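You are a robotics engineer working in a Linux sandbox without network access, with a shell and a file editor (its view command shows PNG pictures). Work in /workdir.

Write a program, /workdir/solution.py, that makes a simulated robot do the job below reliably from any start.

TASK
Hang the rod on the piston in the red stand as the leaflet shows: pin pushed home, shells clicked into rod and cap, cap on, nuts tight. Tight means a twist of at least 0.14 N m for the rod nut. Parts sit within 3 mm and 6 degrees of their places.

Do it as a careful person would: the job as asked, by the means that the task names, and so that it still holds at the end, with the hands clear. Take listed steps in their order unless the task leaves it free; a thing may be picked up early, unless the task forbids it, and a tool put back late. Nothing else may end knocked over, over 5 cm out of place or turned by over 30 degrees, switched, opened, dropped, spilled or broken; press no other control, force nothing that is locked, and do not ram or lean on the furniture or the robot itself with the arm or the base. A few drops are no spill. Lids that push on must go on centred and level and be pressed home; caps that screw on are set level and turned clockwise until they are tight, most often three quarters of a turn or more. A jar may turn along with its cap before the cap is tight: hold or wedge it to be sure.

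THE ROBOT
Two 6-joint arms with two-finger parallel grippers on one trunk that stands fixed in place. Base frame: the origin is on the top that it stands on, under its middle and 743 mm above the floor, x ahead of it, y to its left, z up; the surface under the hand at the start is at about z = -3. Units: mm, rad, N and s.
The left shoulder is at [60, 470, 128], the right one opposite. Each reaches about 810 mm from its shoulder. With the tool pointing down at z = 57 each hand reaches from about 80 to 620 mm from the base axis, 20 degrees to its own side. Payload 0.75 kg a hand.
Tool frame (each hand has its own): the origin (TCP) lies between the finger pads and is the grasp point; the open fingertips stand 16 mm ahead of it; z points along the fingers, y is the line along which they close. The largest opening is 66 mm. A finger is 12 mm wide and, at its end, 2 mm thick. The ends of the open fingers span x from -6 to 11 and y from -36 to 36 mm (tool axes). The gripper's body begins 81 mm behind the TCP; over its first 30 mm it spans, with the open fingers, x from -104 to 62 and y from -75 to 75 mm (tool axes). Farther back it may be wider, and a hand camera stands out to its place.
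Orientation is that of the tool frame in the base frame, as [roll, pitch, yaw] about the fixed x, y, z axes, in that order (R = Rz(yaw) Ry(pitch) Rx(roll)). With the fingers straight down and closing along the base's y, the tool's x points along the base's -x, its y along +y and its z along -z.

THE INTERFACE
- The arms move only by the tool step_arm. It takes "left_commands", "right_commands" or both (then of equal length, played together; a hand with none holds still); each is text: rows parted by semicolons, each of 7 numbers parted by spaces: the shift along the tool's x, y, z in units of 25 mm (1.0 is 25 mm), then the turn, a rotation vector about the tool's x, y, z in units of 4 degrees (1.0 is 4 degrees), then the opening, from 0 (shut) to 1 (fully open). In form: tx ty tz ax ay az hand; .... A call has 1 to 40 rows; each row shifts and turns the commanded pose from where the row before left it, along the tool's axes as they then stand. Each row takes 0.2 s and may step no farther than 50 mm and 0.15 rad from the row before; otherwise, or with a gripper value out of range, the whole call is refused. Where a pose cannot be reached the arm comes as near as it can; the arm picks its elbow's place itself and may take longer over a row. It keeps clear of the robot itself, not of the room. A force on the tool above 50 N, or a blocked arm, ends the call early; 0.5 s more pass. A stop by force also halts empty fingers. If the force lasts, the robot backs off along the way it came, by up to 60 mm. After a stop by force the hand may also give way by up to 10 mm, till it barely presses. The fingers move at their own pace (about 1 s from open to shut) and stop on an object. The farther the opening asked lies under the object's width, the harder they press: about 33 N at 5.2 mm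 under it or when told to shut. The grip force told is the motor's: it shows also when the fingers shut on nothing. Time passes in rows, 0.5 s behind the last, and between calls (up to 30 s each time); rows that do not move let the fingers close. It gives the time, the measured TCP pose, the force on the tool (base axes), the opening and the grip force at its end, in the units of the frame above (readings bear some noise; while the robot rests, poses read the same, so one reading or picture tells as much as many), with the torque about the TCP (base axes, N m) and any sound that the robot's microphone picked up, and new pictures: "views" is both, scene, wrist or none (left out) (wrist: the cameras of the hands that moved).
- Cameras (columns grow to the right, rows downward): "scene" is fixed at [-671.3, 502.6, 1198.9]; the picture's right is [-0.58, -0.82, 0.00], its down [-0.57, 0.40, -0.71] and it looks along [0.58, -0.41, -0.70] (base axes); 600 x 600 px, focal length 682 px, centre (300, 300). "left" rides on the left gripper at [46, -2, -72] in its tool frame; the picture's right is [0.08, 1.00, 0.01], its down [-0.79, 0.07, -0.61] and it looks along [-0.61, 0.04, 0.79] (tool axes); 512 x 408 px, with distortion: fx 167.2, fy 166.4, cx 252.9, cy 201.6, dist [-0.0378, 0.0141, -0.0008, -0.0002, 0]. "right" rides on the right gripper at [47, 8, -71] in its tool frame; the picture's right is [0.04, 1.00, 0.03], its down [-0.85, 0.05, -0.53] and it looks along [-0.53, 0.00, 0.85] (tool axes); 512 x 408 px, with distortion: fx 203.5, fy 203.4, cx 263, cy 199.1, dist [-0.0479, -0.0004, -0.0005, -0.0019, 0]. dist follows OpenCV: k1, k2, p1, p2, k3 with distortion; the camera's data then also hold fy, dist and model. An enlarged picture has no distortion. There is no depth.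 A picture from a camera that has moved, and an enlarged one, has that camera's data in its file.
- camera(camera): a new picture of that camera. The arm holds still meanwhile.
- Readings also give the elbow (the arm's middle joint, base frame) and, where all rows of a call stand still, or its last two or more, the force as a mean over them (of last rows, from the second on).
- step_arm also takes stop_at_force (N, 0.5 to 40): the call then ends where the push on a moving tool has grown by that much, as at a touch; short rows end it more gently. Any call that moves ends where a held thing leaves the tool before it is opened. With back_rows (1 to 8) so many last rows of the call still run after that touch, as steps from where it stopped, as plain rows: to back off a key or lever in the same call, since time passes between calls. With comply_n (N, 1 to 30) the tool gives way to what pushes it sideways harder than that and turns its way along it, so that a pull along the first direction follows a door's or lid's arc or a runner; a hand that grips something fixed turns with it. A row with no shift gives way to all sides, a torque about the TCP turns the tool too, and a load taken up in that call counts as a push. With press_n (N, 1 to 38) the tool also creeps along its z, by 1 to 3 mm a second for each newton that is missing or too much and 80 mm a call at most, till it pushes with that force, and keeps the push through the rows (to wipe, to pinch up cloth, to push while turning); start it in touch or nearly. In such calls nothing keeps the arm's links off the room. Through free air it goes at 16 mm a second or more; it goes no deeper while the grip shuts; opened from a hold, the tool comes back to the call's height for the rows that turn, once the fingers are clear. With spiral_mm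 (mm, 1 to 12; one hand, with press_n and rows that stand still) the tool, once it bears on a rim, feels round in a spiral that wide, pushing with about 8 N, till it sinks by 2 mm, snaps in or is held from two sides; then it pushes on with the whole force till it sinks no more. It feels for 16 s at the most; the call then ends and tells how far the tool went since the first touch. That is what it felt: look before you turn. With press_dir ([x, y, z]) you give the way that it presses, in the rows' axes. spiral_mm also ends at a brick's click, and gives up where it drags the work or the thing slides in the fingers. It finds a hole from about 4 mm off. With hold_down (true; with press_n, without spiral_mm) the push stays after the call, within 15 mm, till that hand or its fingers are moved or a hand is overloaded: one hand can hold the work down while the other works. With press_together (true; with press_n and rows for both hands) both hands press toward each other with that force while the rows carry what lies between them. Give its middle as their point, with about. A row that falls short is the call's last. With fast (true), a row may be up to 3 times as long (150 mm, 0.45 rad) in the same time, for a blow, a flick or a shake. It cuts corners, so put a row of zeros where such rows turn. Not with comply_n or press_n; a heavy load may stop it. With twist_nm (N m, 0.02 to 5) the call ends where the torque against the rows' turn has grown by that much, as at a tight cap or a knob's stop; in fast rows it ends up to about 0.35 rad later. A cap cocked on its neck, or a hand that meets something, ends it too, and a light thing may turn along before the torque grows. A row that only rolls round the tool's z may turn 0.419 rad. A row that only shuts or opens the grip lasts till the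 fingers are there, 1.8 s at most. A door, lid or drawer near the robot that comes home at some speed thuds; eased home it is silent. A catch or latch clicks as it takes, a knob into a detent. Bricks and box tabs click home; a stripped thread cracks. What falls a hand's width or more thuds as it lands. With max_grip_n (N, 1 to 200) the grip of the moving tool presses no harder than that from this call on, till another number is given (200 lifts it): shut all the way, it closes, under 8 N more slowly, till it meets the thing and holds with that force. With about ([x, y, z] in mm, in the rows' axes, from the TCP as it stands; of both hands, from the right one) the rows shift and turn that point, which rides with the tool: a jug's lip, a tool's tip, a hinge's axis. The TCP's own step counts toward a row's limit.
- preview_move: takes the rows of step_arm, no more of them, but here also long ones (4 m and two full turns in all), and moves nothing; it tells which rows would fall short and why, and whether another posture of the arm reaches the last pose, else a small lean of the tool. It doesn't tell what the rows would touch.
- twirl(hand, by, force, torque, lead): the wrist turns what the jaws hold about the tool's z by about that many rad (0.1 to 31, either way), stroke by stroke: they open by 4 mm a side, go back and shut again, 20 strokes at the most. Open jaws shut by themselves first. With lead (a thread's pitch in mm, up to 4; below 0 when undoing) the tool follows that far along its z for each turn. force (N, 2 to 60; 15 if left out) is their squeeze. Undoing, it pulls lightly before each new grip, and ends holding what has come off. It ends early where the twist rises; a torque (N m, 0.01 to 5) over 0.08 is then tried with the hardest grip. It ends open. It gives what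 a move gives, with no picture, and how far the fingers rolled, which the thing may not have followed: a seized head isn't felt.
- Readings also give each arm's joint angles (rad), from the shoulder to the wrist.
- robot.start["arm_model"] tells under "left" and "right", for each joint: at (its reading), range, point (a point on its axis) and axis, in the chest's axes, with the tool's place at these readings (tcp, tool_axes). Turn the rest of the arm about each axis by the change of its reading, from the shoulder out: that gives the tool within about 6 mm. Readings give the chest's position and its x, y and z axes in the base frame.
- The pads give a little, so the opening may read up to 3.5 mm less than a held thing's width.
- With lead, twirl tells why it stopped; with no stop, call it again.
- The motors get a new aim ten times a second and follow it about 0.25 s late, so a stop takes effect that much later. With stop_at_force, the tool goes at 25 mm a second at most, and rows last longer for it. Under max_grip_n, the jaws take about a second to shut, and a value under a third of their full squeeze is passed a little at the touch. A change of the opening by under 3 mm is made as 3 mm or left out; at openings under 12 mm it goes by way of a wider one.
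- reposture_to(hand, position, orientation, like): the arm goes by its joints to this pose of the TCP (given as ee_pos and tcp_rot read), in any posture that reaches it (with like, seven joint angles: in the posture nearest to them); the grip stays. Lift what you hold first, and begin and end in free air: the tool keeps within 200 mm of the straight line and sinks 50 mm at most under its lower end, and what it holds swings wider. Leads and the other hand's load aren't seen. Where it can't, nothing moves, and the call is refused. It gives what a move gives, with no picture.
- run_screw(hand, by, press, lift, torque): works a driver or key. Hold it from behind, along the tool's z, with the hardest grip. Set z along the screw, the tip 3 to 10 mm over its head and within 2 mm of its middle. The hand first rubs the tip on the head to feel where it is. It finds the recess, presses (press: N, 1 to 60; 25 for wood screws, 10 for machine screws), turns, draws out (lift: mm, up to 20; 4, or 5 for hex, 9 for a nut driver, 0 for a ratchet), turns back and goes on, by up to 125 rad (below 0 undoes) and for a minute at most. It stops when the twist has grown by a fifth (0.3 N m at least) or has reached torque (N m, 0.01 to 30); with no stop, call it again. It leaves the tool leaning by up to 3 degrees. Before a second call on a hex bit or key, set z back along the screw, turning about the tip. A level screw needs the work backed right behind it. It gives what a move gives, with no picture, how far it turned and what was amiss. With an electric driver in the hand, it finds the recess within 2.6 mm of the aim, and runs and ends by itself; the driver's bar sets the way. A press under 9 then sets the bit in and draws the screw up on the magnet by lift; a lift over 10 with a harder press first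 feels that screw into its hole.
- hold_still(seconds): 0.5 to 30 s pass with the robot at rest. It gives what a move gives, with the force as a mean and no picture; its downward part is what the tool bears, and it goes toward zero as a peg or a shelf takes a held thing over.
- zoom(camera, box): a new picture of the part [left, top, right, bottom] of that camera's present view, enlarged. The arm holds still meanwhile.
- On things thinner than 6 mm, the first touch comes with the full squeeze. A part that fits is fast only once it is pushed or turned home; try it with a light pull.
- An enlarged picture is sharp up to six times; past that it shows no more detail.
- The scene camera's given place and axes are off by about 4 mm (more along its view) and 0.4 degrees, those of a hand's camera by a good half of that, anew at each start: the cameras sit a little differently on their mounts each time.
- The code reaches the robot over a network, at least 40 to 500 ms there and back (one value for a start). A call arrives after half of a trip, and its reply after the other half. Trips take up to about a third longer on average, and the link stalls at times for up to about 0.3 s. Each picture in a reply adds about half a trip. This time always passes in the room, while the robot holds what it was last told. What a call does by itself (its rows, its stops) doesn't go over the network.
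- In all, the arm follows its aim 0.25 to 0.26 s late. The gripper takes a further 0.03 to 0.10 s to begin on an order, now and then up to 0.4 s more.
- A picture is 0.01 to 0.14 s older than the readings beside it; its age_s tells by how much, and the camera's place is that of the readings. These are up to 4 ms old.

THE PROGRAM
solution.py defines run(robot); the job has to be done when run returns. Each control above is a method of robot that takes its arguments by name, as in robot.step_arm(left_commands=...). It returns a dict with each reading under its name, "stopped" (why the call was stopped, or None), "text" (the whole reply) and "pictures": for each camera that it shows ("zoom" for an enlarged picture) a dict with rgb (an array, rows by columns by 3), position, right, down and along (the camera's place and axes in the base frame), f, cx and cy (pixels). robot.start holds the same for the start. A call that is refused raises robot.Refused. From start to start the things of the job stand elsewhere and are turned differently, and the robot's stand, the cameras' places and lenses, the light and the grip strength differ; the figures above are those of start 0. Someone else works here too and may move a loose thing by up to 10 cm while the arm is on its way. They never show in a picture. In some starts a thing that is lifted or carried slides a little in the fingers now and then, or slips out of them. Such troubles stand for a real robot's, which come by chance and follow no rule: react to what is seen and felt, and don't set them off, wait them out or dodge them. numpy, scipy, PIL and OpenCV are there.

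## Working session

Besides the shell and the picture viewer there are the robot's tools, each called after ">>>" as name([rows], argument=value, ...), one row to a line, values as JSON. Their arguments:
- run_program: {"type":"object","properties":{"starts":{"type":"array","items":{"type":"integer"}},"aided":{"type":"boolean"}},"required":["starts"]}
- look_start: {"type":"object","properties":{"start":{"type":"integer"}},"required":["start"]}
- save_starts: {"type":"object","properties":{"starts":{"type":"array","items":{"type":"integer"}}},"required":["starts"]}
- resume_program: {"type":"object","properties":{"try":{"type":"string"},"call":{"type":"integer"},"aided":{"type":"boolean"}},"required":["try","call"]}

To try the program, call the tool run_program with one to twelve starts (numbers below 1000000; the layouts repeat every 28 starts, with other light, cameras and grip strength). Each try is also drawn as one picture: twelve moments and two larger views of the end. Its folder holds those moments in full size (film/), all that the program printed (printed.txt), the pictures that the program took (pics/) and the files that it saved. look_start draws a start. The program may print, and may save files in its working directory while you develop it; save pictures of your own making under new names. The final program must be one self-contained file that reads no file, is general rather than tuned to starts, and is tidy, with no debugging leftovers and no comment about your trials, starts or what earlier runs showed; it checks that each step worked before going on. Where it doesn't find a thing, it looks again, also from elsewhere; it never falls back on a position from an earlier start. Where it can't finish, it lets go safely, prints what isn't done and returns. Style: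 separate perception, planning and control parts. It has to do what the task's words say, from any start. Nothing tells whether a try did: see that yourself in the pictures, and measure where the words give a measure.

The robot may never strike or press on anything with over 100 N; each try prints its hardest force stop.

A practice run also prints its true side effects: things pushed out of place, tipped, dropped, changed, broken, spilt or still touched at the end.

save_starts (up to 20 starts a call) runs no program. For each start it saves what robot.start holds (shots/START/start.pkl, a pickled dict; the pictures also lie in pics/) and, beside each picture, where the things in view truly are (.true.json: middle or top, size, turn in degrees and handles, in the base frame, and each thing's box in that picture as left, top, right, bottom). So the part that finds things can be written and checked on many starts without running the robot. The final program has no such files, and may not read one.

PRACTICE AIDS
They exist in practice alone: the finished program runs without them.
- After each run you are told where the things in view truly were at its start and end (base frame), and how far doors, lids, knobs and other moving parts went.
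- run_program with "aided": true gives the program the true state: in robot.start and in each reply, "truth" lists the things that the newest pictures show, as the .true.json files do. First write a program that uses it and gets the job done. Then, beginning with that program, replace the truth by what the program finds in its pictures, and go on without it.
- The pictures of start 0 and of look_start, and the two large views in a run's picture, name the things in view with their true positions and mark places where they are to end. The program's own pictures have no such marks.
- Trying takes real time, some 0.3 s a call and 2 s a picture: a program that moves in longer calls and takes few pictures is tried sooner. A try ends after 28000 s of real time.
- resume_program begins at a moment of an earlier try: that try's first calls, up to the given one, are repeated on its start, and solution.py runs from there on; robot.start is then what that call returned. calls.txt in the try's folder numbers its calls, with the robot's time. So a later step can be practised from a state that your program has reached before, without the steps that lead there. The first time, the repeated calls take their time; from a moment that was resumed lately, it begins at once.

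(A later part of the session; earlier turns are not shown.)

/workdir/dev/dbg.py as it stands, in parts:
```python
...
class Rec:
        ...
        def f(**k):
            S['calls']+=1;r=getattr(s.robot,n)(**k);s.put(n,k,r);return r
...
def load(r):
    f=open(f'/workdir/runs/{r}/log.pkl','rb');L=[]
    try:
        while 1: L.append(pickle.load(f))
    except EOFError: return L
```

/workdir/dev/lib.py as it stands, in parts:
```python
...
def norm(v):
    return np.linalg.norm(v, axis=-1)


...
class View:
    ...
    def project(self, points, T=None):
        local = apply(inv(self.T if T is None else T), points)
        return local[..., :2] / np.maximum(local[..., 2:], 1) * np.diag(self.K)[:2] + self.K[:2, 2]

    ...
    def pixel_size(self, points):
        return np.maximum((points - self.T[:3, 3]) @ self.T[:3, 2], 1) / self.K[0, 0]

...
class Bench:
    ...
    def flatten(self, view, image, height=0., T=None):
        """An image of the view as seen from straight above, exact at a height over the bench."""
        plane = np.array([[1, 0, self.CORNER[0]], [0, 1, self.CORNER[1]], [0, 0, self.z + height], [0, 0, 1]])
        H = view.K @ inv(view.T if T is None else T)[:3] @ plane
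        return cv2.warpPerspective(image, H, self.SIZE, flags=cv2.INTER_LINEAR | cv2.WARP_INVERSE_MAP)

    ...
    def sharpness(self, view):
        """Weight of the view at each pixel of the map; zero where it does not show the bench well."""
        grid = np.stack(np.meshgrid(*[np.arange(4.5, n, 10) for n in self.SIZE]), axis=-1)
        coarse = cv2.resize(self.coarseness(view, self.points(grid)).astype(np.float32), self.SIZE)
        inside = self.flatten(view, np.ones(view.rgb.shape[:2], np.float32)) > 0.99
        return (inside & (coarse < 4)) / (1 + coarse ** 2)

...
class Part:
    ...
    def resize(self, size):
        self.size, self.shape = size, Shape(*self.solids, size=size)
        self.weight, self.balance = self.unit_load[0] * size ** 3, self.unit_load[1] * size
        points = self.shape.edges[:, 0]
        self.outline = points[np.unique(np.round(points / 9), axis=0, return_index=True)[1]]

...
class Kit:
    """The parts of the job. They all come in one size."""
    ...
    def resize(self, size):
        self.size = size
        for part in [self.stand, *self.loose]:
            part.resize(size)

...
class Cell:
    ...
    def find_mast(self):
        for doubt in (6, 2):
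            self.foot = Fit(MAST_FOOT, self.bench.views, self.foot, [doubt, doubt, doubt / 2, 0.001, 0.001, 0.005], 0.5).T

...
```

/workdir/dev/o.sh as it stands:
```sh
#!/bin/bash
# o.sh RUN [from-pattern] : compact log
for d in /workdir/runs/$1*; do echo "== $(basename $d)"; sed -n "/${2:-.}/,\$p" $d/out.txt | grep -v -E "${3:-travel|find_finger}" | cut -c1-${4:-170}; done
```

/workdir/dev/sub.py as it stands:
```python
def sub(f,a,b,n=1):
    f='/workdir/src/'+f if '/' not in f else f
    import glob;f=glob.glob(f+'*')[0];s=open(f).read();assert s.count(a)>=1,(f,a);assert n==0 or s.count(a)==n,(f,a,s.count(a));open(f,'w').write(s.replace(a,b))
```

>>> run_program(starts=[30,31,36,37,44,45,46,48,49,50,52,55], aided=true)

```text
start 30: the program ran to its end; ended at 129 s after 54 calls; force stops 0; side effects: none; picture: runs/029_start30/film.png
truly, at the start (base frame, mm): studded rod middle [232.0, 227.0, 9.0], turned 171.0 degrees; wrist pin middle [160.0, 341.0, 20.0], turned -89.0 degrees; rod cap middle [13.0, -347.0, 14.0], turned -55.0 degrees; bearing shell middle [341.0, -205.0, 10.0], turned -123.0 degrees; bearing shell middle [275.0, -347.0, 10.0], turned -71.0 degrees; rod nut middle [284.0, -129.0, 5.0], turned -60.0 degrees; rod nut middle [183.0, -190.0, 5.0], turned -60.0 degrees; leaflet middle [460.0, 301.0, 124.0], turned -81.0 degrees; lead chart middle [772.0, 332.0, 124.0], turned 91.0 degrees
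truly, at the end (base frame, mm): studded rod middle [232.0, 227.0, 9.0], turned 171.0 degrees; wrist pin middle [160.0, 341.0, 20.0], turned -89.0 degrees; rod cap middle [13.0, -347.0, 14.0], turned -55.0 degrees; bearing shell middle [341.0, -205.0, 10.0], turned -123.0 degrees; bearing shell middle [275.0, -347.0, 10.0], turned -71.0 degrees; rod nut middle [284.0, -129.0, 5.0], turned -60.0 degrees; rod nut middle [183.0, -190.0, 5.0], turned -60.0 degrees; leaflet middle [460.0, 301.0, 124.0], turned -81.0 degrees

start 31: the program ran to its end; ended at 133 s after 54 calls; force stops 0; side effects: none; picture: runs/029_start31/film.png
truly, at the start (base frame, mm): studded rod middle [194.0, 216.0, 3.0], turned 156.0 degrees; wrist pin middle [200.0, 351.0, 14.0], turned -96.0 degrees; rod cap middle [306.0, 60.0, 8.0], turned -49.0 degrees; bearing shell middle [130.0, -106.0, 3.0], turned -64.0 degrees; bearing shell middle [64.0, -335.0, 3.0], turned -61.0 degrees; rod nut middle [249.0, -233.0, -2.0], turned 5.0 degrees; rod nut middle [199.0, -255.0, -2.0], turned -21.0 degrees; bare piston middle [178.0, 32.0, 31.0], turned 174.0 degrees; leaflet middle [513.0, 347.0, 117.0], turned -90.0 degrees
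truly, at the end (base frame, mm): studded rod middle [194.0, 216.0, 3.0], turned 156.0 degrees; wrist pin middle [200.0, 351.0, 14.0], turned -96.0 degrees; rod cap middle [306.0, 60.0, 8.0], turned -49.0 degrees; bearing shell middle [130.0, -106.0, 3.0], turned -64.0 degrees; bearing shell middle [64.0, -335.0, 3.0], turned -61.0 degrees; rod nut middle [249.0, -233.0, -2.0], turned 5.0 degrees; rod nut middle [199.0, -255.0, -2.0], turned -21.0 degrees; leaflet middle [513.0, 347.0, 117.0], turned -90.0 degrees

start 36: the program ran to its end; ended at 145 s after 54 calls; force stops 0; side effects: none; picture: runs/029_start36/film.png
truly, at the start (base frame, mm): studded rod middle [190.0, 206.0, 9.0], turned -158.0 degrees; wrist pin middle [183.0, 337.0, 20.0], turned -93.0 degrees; rod cap middle [381.0, -97.0, 14.0], turned 54.0 degrees; bearing shell middle [293.0, -31.0, 9.0], turned 142.0 degrees; bearing shell middle [325.0, -209.0, 9.0], turned -150.0 degrees; rod nut middle [278.0, 62.0, 4.0], turned 160.0 degrees; rod nut middle [350.0, -361.0, 4.0], turned 126.0 degrees; bare piston middle [176.0, 16.0, 37.0], turned 177.0 degrees; leaflet middle [513.0, 197.0, 133.0], turned -85.0 degrees
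truly, at the end (base frame, mm): studded rod middle [190.0, 206.0, 9.0], turned -158.0 degrees; wrist pin middle [183.0, 337.0, 20.0], turned -93.0 degrees; rod cap middle [381.0, -97.0, 14.0], turned 54.0 degrees; bearing shell middle [293.0, -31.0, 9.0], turned 142.0 degrees; bearing shell middle [325.0, -209.0, 9.0], turned -150.0 degrees; rod nut middle [278.0, 62.0, 4.0], turned 160.0 degrees; rod nut middle [350.0, -361.0, 4.0], turned 126.0 degrees; leaflet middle [513.0, 197.0, 133.0], turned -85.0 degrees

start 37: the program ran to its end; ended at 131 s after 54 calls; force stops 0; side effects: none; picture: runs/029_start37/film.png
truly, at the start (base frame, mm): studded rod middle [119.0, 185.0, 8.0], turned -176.0 degrees; wrist pin middle [148.0, 306.0, 19.0], turned -93.0 degrees; rod cap middle [277.0, 133.0, 12.0], turned -156.0 degrees; bearing shell middle [111.0, 91.0, 8.0], turned -169.0 degrees; bearing shell middle [221.0, -84.0, 6.0], turned -122.0 degrees; rod nut middle [274.0, -172.0, 3.0], turned -53.0 degrees; rod nut middle [40.0, -234.0, 3.0], turned 138.0 degrees; bare piston middle [140.0, -14.0, 37.0], turned 177.0 degrees; leaflet middle [486.0, 165.0, 119.0], turned -86.0 degrees
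truly, at the end (base frame, mm): studded rod middle [119.0, 185.0, 8.0], turned -176.0 degrees; wrist pin middle [148.0, 306.0, 19.0], turned -93.0 degrees; rod cap middle [277.0, 133.0, 12.0], turned -156.0 degrees; bearing shell middle [111.0, 91.0, 8.0], turned -169.0 degrees; bearing shell middle [221.0, -84.0, 6.0], turned -122.0 degrees; rod nut middle [274.0, -172.0, 3.0], turned -53.0 degrees; rod nut middle [40.0, -234.0, 3.0], turned 138.0 degrees

start 44: the program ran to its end; ended at 126 s after 54 calls; force stops 0; side effects: none; picture: runs/029_start44/film.png
truly, at the start (base frame, mm): studded rod middle [76.0, 185.0, 11.0], turned -147.0 degrees; wrist pin middle [157.0, 312.0, 23.0], turned -91.0 degrees; rod cap middle [269.0, -75.0, 16.0], turned -162.0 degrees; bearing shell middle [274.0, 78.0, 11.0], turned 70.0 degrees; bearing shell middle [206.0, -446.0, 11.0], turned 100.0 degrees; rod nut middle [259.0, -256.0, 6.0], turned -34.0 degrees; rod nut middle [287.0, -330.0, 6.0], turned -142.0 degrees; leaflet middle [458.0, 255.0, 136.0], turned -102.0 degrees
truly, at the end (base frame, mm): studded rod middle [76.0, 185.0, 11.0], turned -147.0 degrees; wrist pin middle [157.0, 312.0, 23.0], turned -91.0 degrees; rod cap middle [269.0, -75.0, 16.0], turned -162.0 degrees; bearing shell middle [274.0, 78.0, 11.0], turned 70.0 degrees; bearing shell middle [206.0, -446.0, 11.0], turned 100.0 degrees; rod nut middle [259.0, -256.0, 6.0], turned -34.0 degrees; rod nut middle [287.0, -330.0, 6.0], turned -142.0 degrees; leaflet middle [458.0, 255.0, 136.0], turned -102.0 degrees

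start 45: the program ran to its end; ended at 132 s after 54 calls; force stops 0; side effects: none; picture: runs/029_start45/film.png
truly, at the start (base frame, mm): studded rod middle [223.0, 173.0, 6.0], turned -143.0 degrees; wrist pin middle [127.0, 301.0, 17.0], turned -86.0 degrees; rod cap middle [49.0, -142.0, 11.0], turned -39.0 degrees; bearing shell middle [244.0, -94.0, 7.0], turned -10.0 degrees; bearing shell middle [311.0, -39.0, 7.0], turned 29.0 degrees; rod nut middle [304.0, -100.0, 1.0], turned 80.0 degrees; rod nut middle [334.0, -123.0, 1.0], turned -29.0 degrees; leaflet middle [433.0, 293.0, 128.0], turned -89.0 degrees; bare piston middle [157.0, -18.0, 33.0], turned -176.0 degrees
truly, at the end (base frame, mm): studded rod middle [223.0, 173.0, 6.0], turned -143.0 degrees; wrist pin middle [127.0, 301.0, 17.0], turned -86.0 degrees; rod cap middle [49.0, -142.0, 11.0], turned -39.0 degrees; bearing shell middle [244.0, -94.0, 7.0], turned -10.0 degrees; bearing shell middle [311.0, -39.0, 7.0], turned 29.0 degrees; rod nut middle [304.0, -100.0, 1.0], turned 80.0 degrees; rod nut middle [334.0, -123.0, 1.0], turned -29.0 degrees; leaflet middle [433.0, 293.0, 128.0], turned -89.0 degrees

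start 46: the program ran to its end; ended at 126 s after 54 calls; force stops 0; side effects: none; picture: runs/029_start46/film.png
truly, at the start (base frame, mm): studded rod middle [87.0, 186.0, 7.0], turned -169.0 degrees; wrist pin middle [147.0, 339.0, 18.0], turned -87.0 degrees; rod cap middle [20.0, -214.0, 12.0], turned 168.0 degrees; bearing shell middle [323.0, -331.0, 7.0], turned -156.0 degrees; bearing shell middle [99.0, -304.0, 7.0], turned -174.0 degrees; rod nut middle [94.0, 30.0, 2.0], turned -72.0 degrees; rod nut middle [267.0, 3.0, 2.0], turned -137.0 degrees; bare piston middle [172.0, 19.0, 34.0], turned -177.0 degrees; leaflet middle [450.0, 310.0, 132.0], turned -75.0 degrees
truly, at the end (base frame, mm): studded rod middle [87.0, 186.0, 7.0], turned -169.0 degrees; wrist pin middle [147.0, 339.0, 18.0], turned -87.0 degrees; rod cap middle [20.0, -214.0, 12.0], turned 168.0 degrees; bearing shell middle [323.0, -331.0, 7.0], turned -156.0 degrees; bearing shell middle [99.0, -304.0, 7.0], turned -174.0 degrees; rod nut middle [94.0, 30.0, 2.0], turned -72.0 degrees; rod nut middle [267.0, 3.0, 2.0], turned -137.0 degrees; leaflet middle [450.0, 310.0, 132.0], turned -75.0 degrees

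start 48: the program ran to its end; ended at 122 s after 54 calls; force stops 0; side effects: none; picture: runs/029_start48/film.png
truly, at the start (base frame, mm): studded rod middle [141.0, 180.0, 5.0], turned 146.0 degrees; wrist pin middle [103.0, 323.0, 17.0], turned -89.0 degrees; rod cap middle [271.0, -38.0, 10.0], turned -94.0 degrees; bearing shell middle [80.0, -75.0, 19.0], turned 129.0 degrees; bearing shell middle [237.0, -260.0, 6.0], turned 61.0 degrees; rod nut middle [151.0, -280.0, 0.0], turned 31.0 degrees; rod nut middle [133.0, -352.0, 0.0], turned -103.0 degrees; leaflet middle [395.0, 332.0, 134.0], turned -92.0 degrees; lead chart middle [714.0, 316.0, 137.0], turned 91.0 degrees
truly, at the end (base frame, mm): studded rod middle [141.0, 180.0, 5.0], turned 146.0 degrees; wrist pin middle [103.0, 323.0, 17.0], turned -89.0 degrees; rod cap middle [271.0, -38.0, 10.0], turned -94.0 degrees; bearing shell middle [80.0, -75.0, 19.0], turned 129.0 degrees; bearing shell middle [237.0, -260.0, 6.0], turned 61.0 degrees; rod nut middle [151.0, -280.0, 0.0], turned 31.0 degrees; rod nut middle [133.0, -352.0, 0.0], turned -103.0 degrees; leaflet middle [395.0, 332.0, 134.0], turned -92.0 degrees

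start 49: the program ran to its end; ended at 127 s after 54 calls; force stops 0; side effects: none; picture: runs/029_start49/film.png
truly, at the start (base frame, mm): studded rod middle [29.0, 153.0, 2.0], turned -160.0 degrees; wrist pin middle [97.0, 254.0, 13.0], turned -85.0 degrees; rod cap middle [234.0, -127.0, 7.0], turned -156.0 degrees; bearing shell middle [92.0, -163.0, 1.0], turned -55.0 degrees; bearing shell middle [190.0, -329.0, 3.0], turned 158.0 degrees; rod nut middle [203.0, -443.0, -2.0], turned -146.0 degrees; rod nut middle [405.0, -236.0, -2.0], turned 54.0 degrees; leaflet middle [423.0, 158.0, 120.0], turned -79.0 degrees; lead chart middle [708.0, 285.0, 120.0], turned 95.0 degrees
truly, at the end (base frame, mm): studded rod middle [29.0, 153.0, 2.0], turned -160.0 degrees; wrist pin middle [97.0, 254.0, 13.0], turned -85.0 degrees; rod cap middle [234.0, -127.0, 7.0], turned -156.0 degrees; bearing shell middle [92.0, -163.0, 1.0], turned -55.0 degrees; bearing shell middle [190.0, -329.0, 3.0], turned 158.0 degrees; rod nut middle [203.0, -443.0, -2.0], turned -146.0 degrees; rod nut middle [405.0, -236.0, -2.0], turned 54.0 degrees; leaflet middle [423.0, 158.0, 120.0], turned -79.0 degrees

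start 50: the program ran to its end; ended at 123 s after 54 calls; force stops 0; side effects: none; picture: runs/029_start50/film.png
truly, at the start (base frame, mm): studded rod middle [317.0, 210.0, 3.0], turned -156.0 degrees; wrist pin middle [186.0, 313.0, 14.0], turned -93.0 degrees; rod cap middle [196.0, -194.0, 8.0], turned 157.0 degrees; bearing shell middle [409.0, 25.0, 3.0], turned 158.0 degrees; bearing shell middle [201.0, -306.0, 3.0], turned 167.0 degrees; rod nut middle [77.0, -354.0, -2.0], turned 138.0 degrees; rod nut middle [353.0, 29.0, -2.0], turned -143.0 degrees; bare piston middle [182.0, -7.0, 31.0], turned 177.0 degrees; leaflet middle [549.0, 293.0, 120.0], turned -91.0 degrees
truly, at the end (base frame, mm): studded rod middle [317.0, 210.0, 3.0], turned -156.0 degrees; wrist pin middle [186.0, 313.0, 14.0], turned -93.0 degrees; rod cap middle [196.0, -194.0, 8.0], turned 157.0 degrees; bearing shell middle [409.0, 25.0, 3.0], turned 158.0 degrees; bearing shell middle [201.0, -306.0, 3.0], turned 167.0 degrees; rod nut middle [77.0, -354.0, -2.0], turned 138.0 degrees; rod nut middle [353.0, 29.0, -2.0], turned -143.0 degrees; leaflet middle [549.0, 293.0, 120.0], turned -91.0 degrees

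start 52: the program ran to its end; ended at 126 s after 54 calls; force stops 0; side effects: none; picture: runs/029_start52/film.png
truly, at the start (base frame, mm): studded rod middle [232.0, 186.0, 2.0], turned -179.0 degrees; wrist pin middle [197.0, 339.0, 13.0], turned -96.0 degrees; rod cap middle [328.0, -22.0, 7.0], turned 108.0 degrees; bearing shell middle [110.0, 118.0, 1.0], turned 98.0 degrees; bearing shell middle [162.0, -346.0, 3.0], turned -178.0 degrees; rod nut middle [132.0, -235.0, -3.0], turned 9.0 degrees; rod nut middle [323.0, -319.0, -3.0], turned 141.0 degrees; bare piston middle [175.0, 20.0, 30.0], turned 174.0 degrees; leaflet middle [546.0, 264.0, 114.0], turned -101.0 degrees
truly, at the end (base frame, mm): studded rod middle [232.0, 186.0, 2.0], turned -179.0 degrees; wrist pin middle [197.0, 339.0, 13.0], turned -96.0 degrees; rod cap middle [328.0, -22.0, 7.0], turned 108.0 degrees; bearing shell middle [110.0, 118.0, 1.0], turned 98.0 degrees; bearing shell middle [162.0, -346.0, 3.0], turned -178.0 degrees; rod nut middle [132.0, -235.0, -3.0], turned 9.0 degrees; rod nut middle [323.0, -319.0, -3.0], turned 141.0 degrees; leaflet middle [546.0, 264.0, 114.0], turned -101.0 degrees

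start 55: the program ran to its end; ended at 136 s after 54 calls; force stops 0; side effects: none; picture: runs/029_start55/film.png
truly, at the start (base frame, mm): studded rod middle [151.0, 223.0, 3.0], turned -163.0 degrees; wrist pin middle [141.0, 321.0, 14.0], turned -84.0 degrees; rod cap middle [403.0, -204.0, 8.0], turned -51.0 degrees; bearing shell middle [245.0, -376.0, 4.0], turned 4.0 degrees; bearing shell middle [207.0, -166.0, 4.0], turned 161.0 degrees; rod nut middle [132.0, 94.0, -2.0], turned -27.0 degrees; rod nut middle [240.0, -296.0, -2.0], turned 99.0 degrees; leaflet middle [397.0, 375.0, 121.0], turned -63.0 degrees; lead chart middle [751.0, 360.0, 116.0], turned 96.0 degrees
truly, at the end (base frame, mm): studded rod middle [151.0, 223.0, 3.0], turned -163.0 degrees; wrist pin middle [141.0, 321.0, 14.0], turned -84.0 degrees; rod cap middle [403.0, -204.0, 8.0], turned -51.0 degrees; bearing shell middle [245.0, -376.0, 4.0], turned 4.0 degrees; bearing shell middle [207.0, -166.0, 4.0], turned 161.0 degrees; rod nut middle [132.0, 94.0, -2.0], turned -27.0 degrees; rod nut middle [240.0, -296.0, -2.0], turned 99.0 degrees; leaflet middle [397.0, 375.0, 121.0], turned -63.0 degrees
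```

```bash
cd /workdir; dev/o.sh 029 . 'travel|find_finger|CHECK|find_mast' 170
```

```text
== 029_start30
[54 129s c35] z 1.50 20 [ 1.71 2.52 1.7 -0.01 0.02 -0.2 ]
== 029_start31
[54 133s c33] z -5.66 20 [ 4.75 -0.76 2.13 0.02 0.03 -0.24]
== 029_start36
[54 145s c34] z -1.95 20 [ 1.45 2.28 -0.78 -0.03 -0.03 0.02]
== 029_start37
[54 131s c32] z -1.96 20 [-1.4 0.05 0.33 0.01 -0.07 -0.12]
== 029_start44
[54 126s c32] z -1.25 20 [ 1.8 -0.5 -0.81 0.01 -0.01 -0.03]
== 029_start45
[54 132s c31] z -3.62 20 [ 2.39 -0.3 -0.01 0.02 -0.05 0.1 ]
== 029_start46
[54 126s c30] z -2.85 20 [ 0.36 -0.64 -0.56 0.03 -0.06 -0.15]
== 029_start48
[54 122s c29] z -7.86 20 [-2.72 0.19 -1.74 -0. 0.02 -0.07]
== 029_start49
[54 127s c28] z -7.92 20 [-0.53 2.45 -0.77 -0.03 -0.02 0.02]
== 029_start50
[54 123s c32] z -6.00 20 [ 5.48 0.12 1.63 0.01 -0. -0.2 ]
== 029_start52
[54 126s c33] z -11.05 20 [ 1.2 -0.68 -2.63 -0.05 0.01 0.13]
== 029_start55
[54 136s c32] z -8.51 20 [ 0.87 -0.45 -1.14 -0.03 -0.03 0.16]
```

```bash
cd /workdir
cat >> dev/tr.py <<'E'
import glob
CAL={int(f.split('start')[1].split('/')[0]):f for r in ('014','027','029') for f in sorted(glob.glob(f'/workdir/runs/{r}_start*/ck_cal.pkl'))}
def cal(n):
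    c=pickle.load(open(CAL[n],'rb'))[0].cell;c.kit=Kit();c.link.clicks=0
    if not hasattr(c,'foot'): c.foot=np.eye(4);c.find_mast();[setattr(a,'shunned',[]) for a in c.arms]
    return c
E
cd dev; python3 - <<'E'
from dbg import *
import tr
ims=[]
for n in (37,30,29):
    c=tr.cal(n);b=c.bench;print(n,c.scene.T[:3,3])
    for vs in (b.views[:6],b.views[6:]):
        W=np.array([b.sharpness(v) for v in vs]);I=np.array([b.flatten(v,v.rgb) for v in vs]);k=W.argmax(0)
        im=np.take_along_axis(I,k[None,...,None],0)[0][70:1090,30:690];ims.append(cv2.resize(np.rot90(im)[:,::-1],None,fx=.62,fy=.62,interpolation=cv2.INTER_AREA))
cv2.imwrite('/tmp/a.png',np.vstack([np.hstack(ims[i:i+2]) for i in (0,2,4)])[...,::-1])
E
```

```text
37 [-166.82 -569.32  775.74]
30 [-693.68  995.74 1404.68]
29 [850.43 567.14 832.02]
```

View /tmp/a.png

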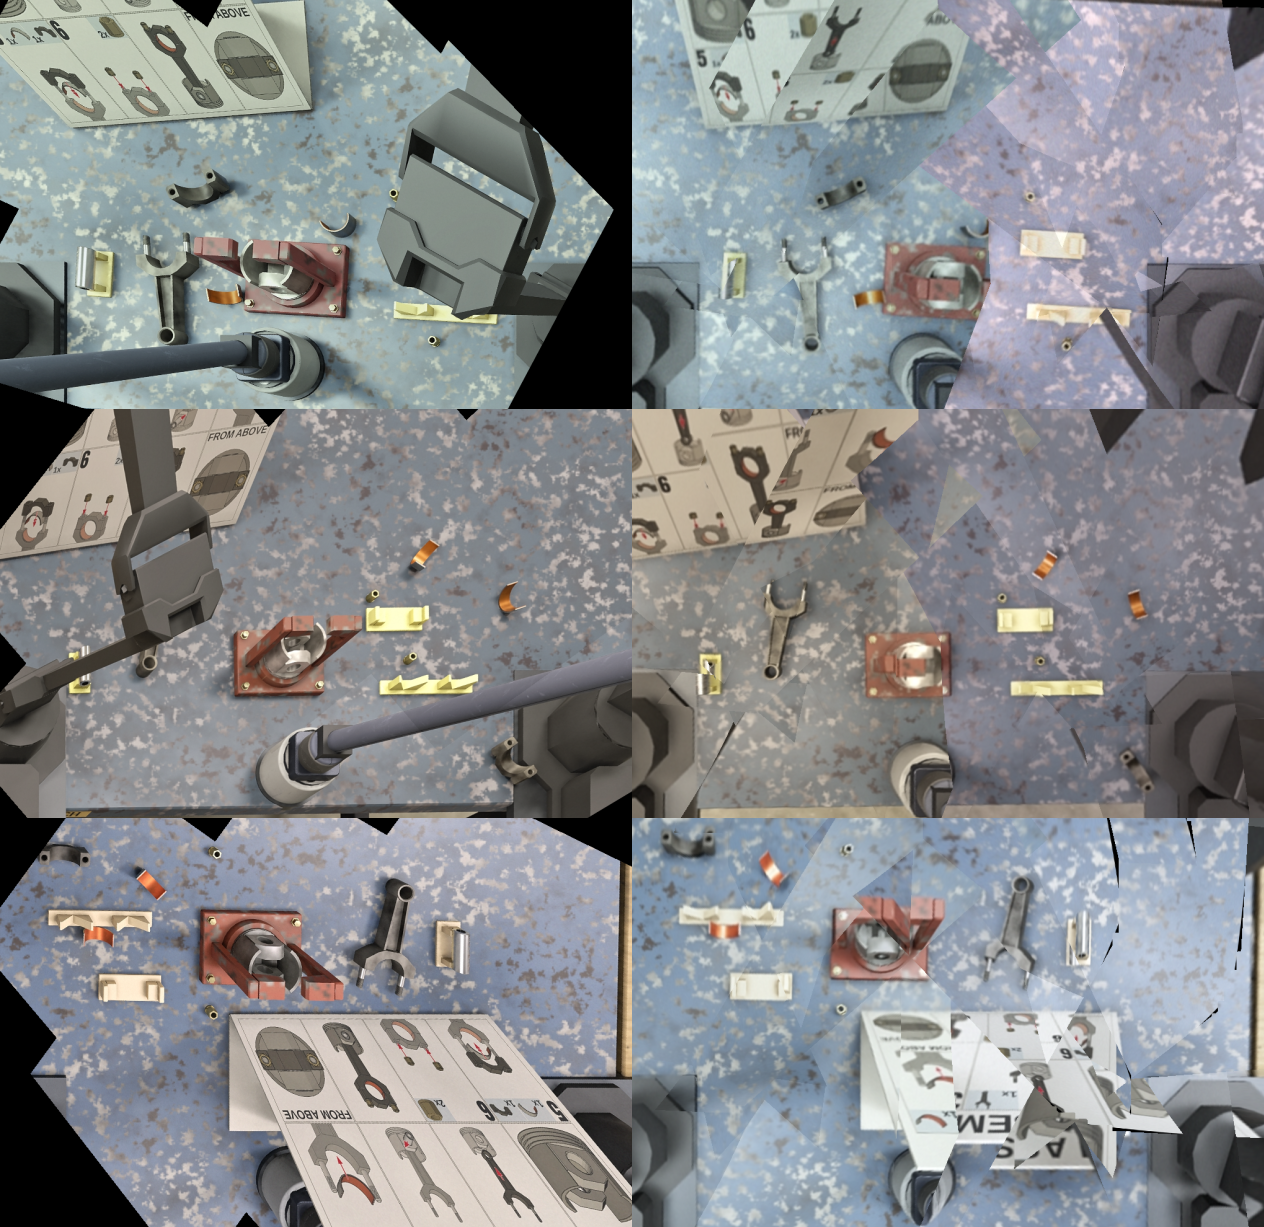

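```bash
cd /workdir/dev; cat dims.py | head -50; python3 - <<'E'
from dbg import *
import tr
rows=[]
for n,pts in ((29,[(437,290),(320,265),(382,-251)]),(30,[(248,-167),(137,-217),(160,341)])):
    c=tr.cal(n);b=c.bench;ims=[];print([t['size'] for t in c.truth if 'studded' in t['name']])
    for p in pts:
        P=np.array([*p,b.z+8]);v=max(b.views[:6],key=lambda v:-norm(v.project(P)-300));u=v.project(P);s=3*v.pixel_size(P)
        ims.append(cv2.warpAffine(v.rgb,np.array([[s,0,210-s*u[0]],[0,s,150-s*u[1]]]),(420,300),flags=cv2.INTER_CUBIC))
    rows.append(np.hstack(ims))
cv2.imwrite('/tmp/a.png',np.vstack(rows)[...,::-1])
E
```

```text
import sys,re,time;sys.path.insert(0,'/workdir/dev')
from rect import *
from models0 import M
np.set_printoptions(precision=2,suppress=True,linewidth=200)
def draw(v,sh,T,size=1,s=1.3):
    im=cv2.resize((255*(v.rgb/255.)**.7).astype(np.uint8),None,fx=s,fy=s,interpolation=cv2.INTER_CUBIC)
    e=EdgeSearch(v,sh,T,size,np.eye(7)*1e-4)
    if e.count:
        ok=e.support(np.zeros(e.count),np.hypot(.6,.25/e.pixel)).max(1)
        for (u,w),n,o in zip((e.uv+.5)*s-.5,e.normals,ok):
            cv2.line(im,(int((u-2*n[1])*16),int((w+2*n[0])*16)),(int((u+2*n[1])*16),int((w-2*n[0])*16)),(0,255,0) if o>.4 else (255,0,255),1,cv2.LINE_AA,4)
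    return im
def guess(name,tr,z):
    n={'stand':'bare piston','rod':'studded rod','pin':'wrist pin'}.get(name,name);t=[t for t in tr if t['name']==n][0];c=np.array(t['centre']);a=t['yaw']*DEG
    k=[t for t in tr if t['name']=='studded rod'][0]['size'][2]/171
    if name=='stand': return pose(rot(2,a+np.pi),[*c[:2],z]),k
    if name=='rod': return pose(rot(2,a+np.pi),[*c[:2],z+11*k])@turn(1,np.pi/2)@shift([0,0,-72*k]),k
    if name=='pin': return pose(rot(2,a+np.pi/2),[*c[:2],z+22*k]),k
    return pose(rot(2,a),[*c[:2],z+k*{'rod cap':31.3,'bearing shell':22.8,'rod nut':0}[name]]),k
if __name__=='__main__':
  B,C,Z,tr=pickle.load(open(sys.argv[1]+'/geo.pkl','rb'));ims=[]
  for name in sys.argv[2:]:
    V=Z[name]
    for v in V: v.cache={}
    src=M[name];lits=sorted(set(re.findall(r'\d+\.\d+',src)),key=float);T,k=guess(name,tr,B.z)
    p0=np.array([float(l)*(1 if l=='37.5' else k) for l in lits]);p=p0.copy()
    mk=lambda p:eval(re.sub(r'\d+\.\d+',lambda m:repr(float(p[lits.index(m.group())])),src))
    t=time.time();f=Fit(mk(p),V,T,[4,4,4,.02,.02,.03,.01]);print(name,'k',k,'score %.2f'%f.score,f.x,'t %.2f'%(time.time()-t));T=f.T
    sl=np.zeros((len(V),2))
    for width in (6,5,4,3,2.5,2,1.5,1.2,1,1):
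        sh=mk(p);dP=[]
        for i in range(len(p)):
            e=mk(p+1e-6*np.eye(len(p))[i]).edges;dP.append((e[:,0]-sh.edges[:,0])/1e-6 if len(e)==len(sh.edges) else 0*sh.edges[:,0])
        dP=np.array(dP);from scipy.spatial import cKDTree;tree=cKDTree(sh.edges[:,0]);n=6+len(p)+2*len(V)
        pr=1/np.r_[[3]*3,[.02]*3,[1.]*len(p),[1.]*2*len(V)]**2;H=np.diag(pr);g=-pr*np.r_[np.zeros(6),p-p0,np.zeros(2*len(V))]
        if name in('stand','rod nut'): H[2,2]+=1e3;g[2]+=1e3*(B.z-T[2,3])
        for i,v in enumerate(V):
            s=EdgeSearch(v,sh,T,1,np.diag([.5,.5,.5,0,0,0,0]));idx=tree.query(sh.seen(v,T)[0])[1]
            J=np.zeros((s.count,n));J[:,:6]=s.J[:,:6];J[:,6:6+len(p)]=np.einsum('pnj,nj->np',dP[:,idx],s.J[:,:3]);J[:,6+len(p)+2*i:8+len(p)+2*i]=s.normals
            no=np.hypot(.6,.12/s.pixel);su=s.support(s.normals@sl[i],width*no);W=J.T*su.max(1)*s.length/no**2;H+=W@J;g+=W@s.offsets[np.arange(s.count),su.argmax(1)]
        x=np.linalg.solve(H,g);T=T@shift(sh.middle)@twist(x)@shift(-sh.middle);p=p+x[6:6+len(p)];sl=x[6+len(p):].reshape(-1,2)
    sd=np.sqrt(np.diag(np.linalg.inv(H)))[6:]
    print('  ',' '.join('%s>%.2f%s'%(l,x/k,'?' if s>.15 else '') for l,x,s in zip(lits,p,sd)));print('   z',T[2,3]-B.z,'up',T[2,:3]*100,'slide',np.abs(sl).max())
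    ims+=[draw(v,mk(p),T)[:533,:666] for v in V[:9 if len(sys.argv)<4 else 3]]
  mont(ims[:9],'view/a.png',3)
[[23.0, 79.0, 179.0]]
[[20.0, 71.0, 159.0]]
```

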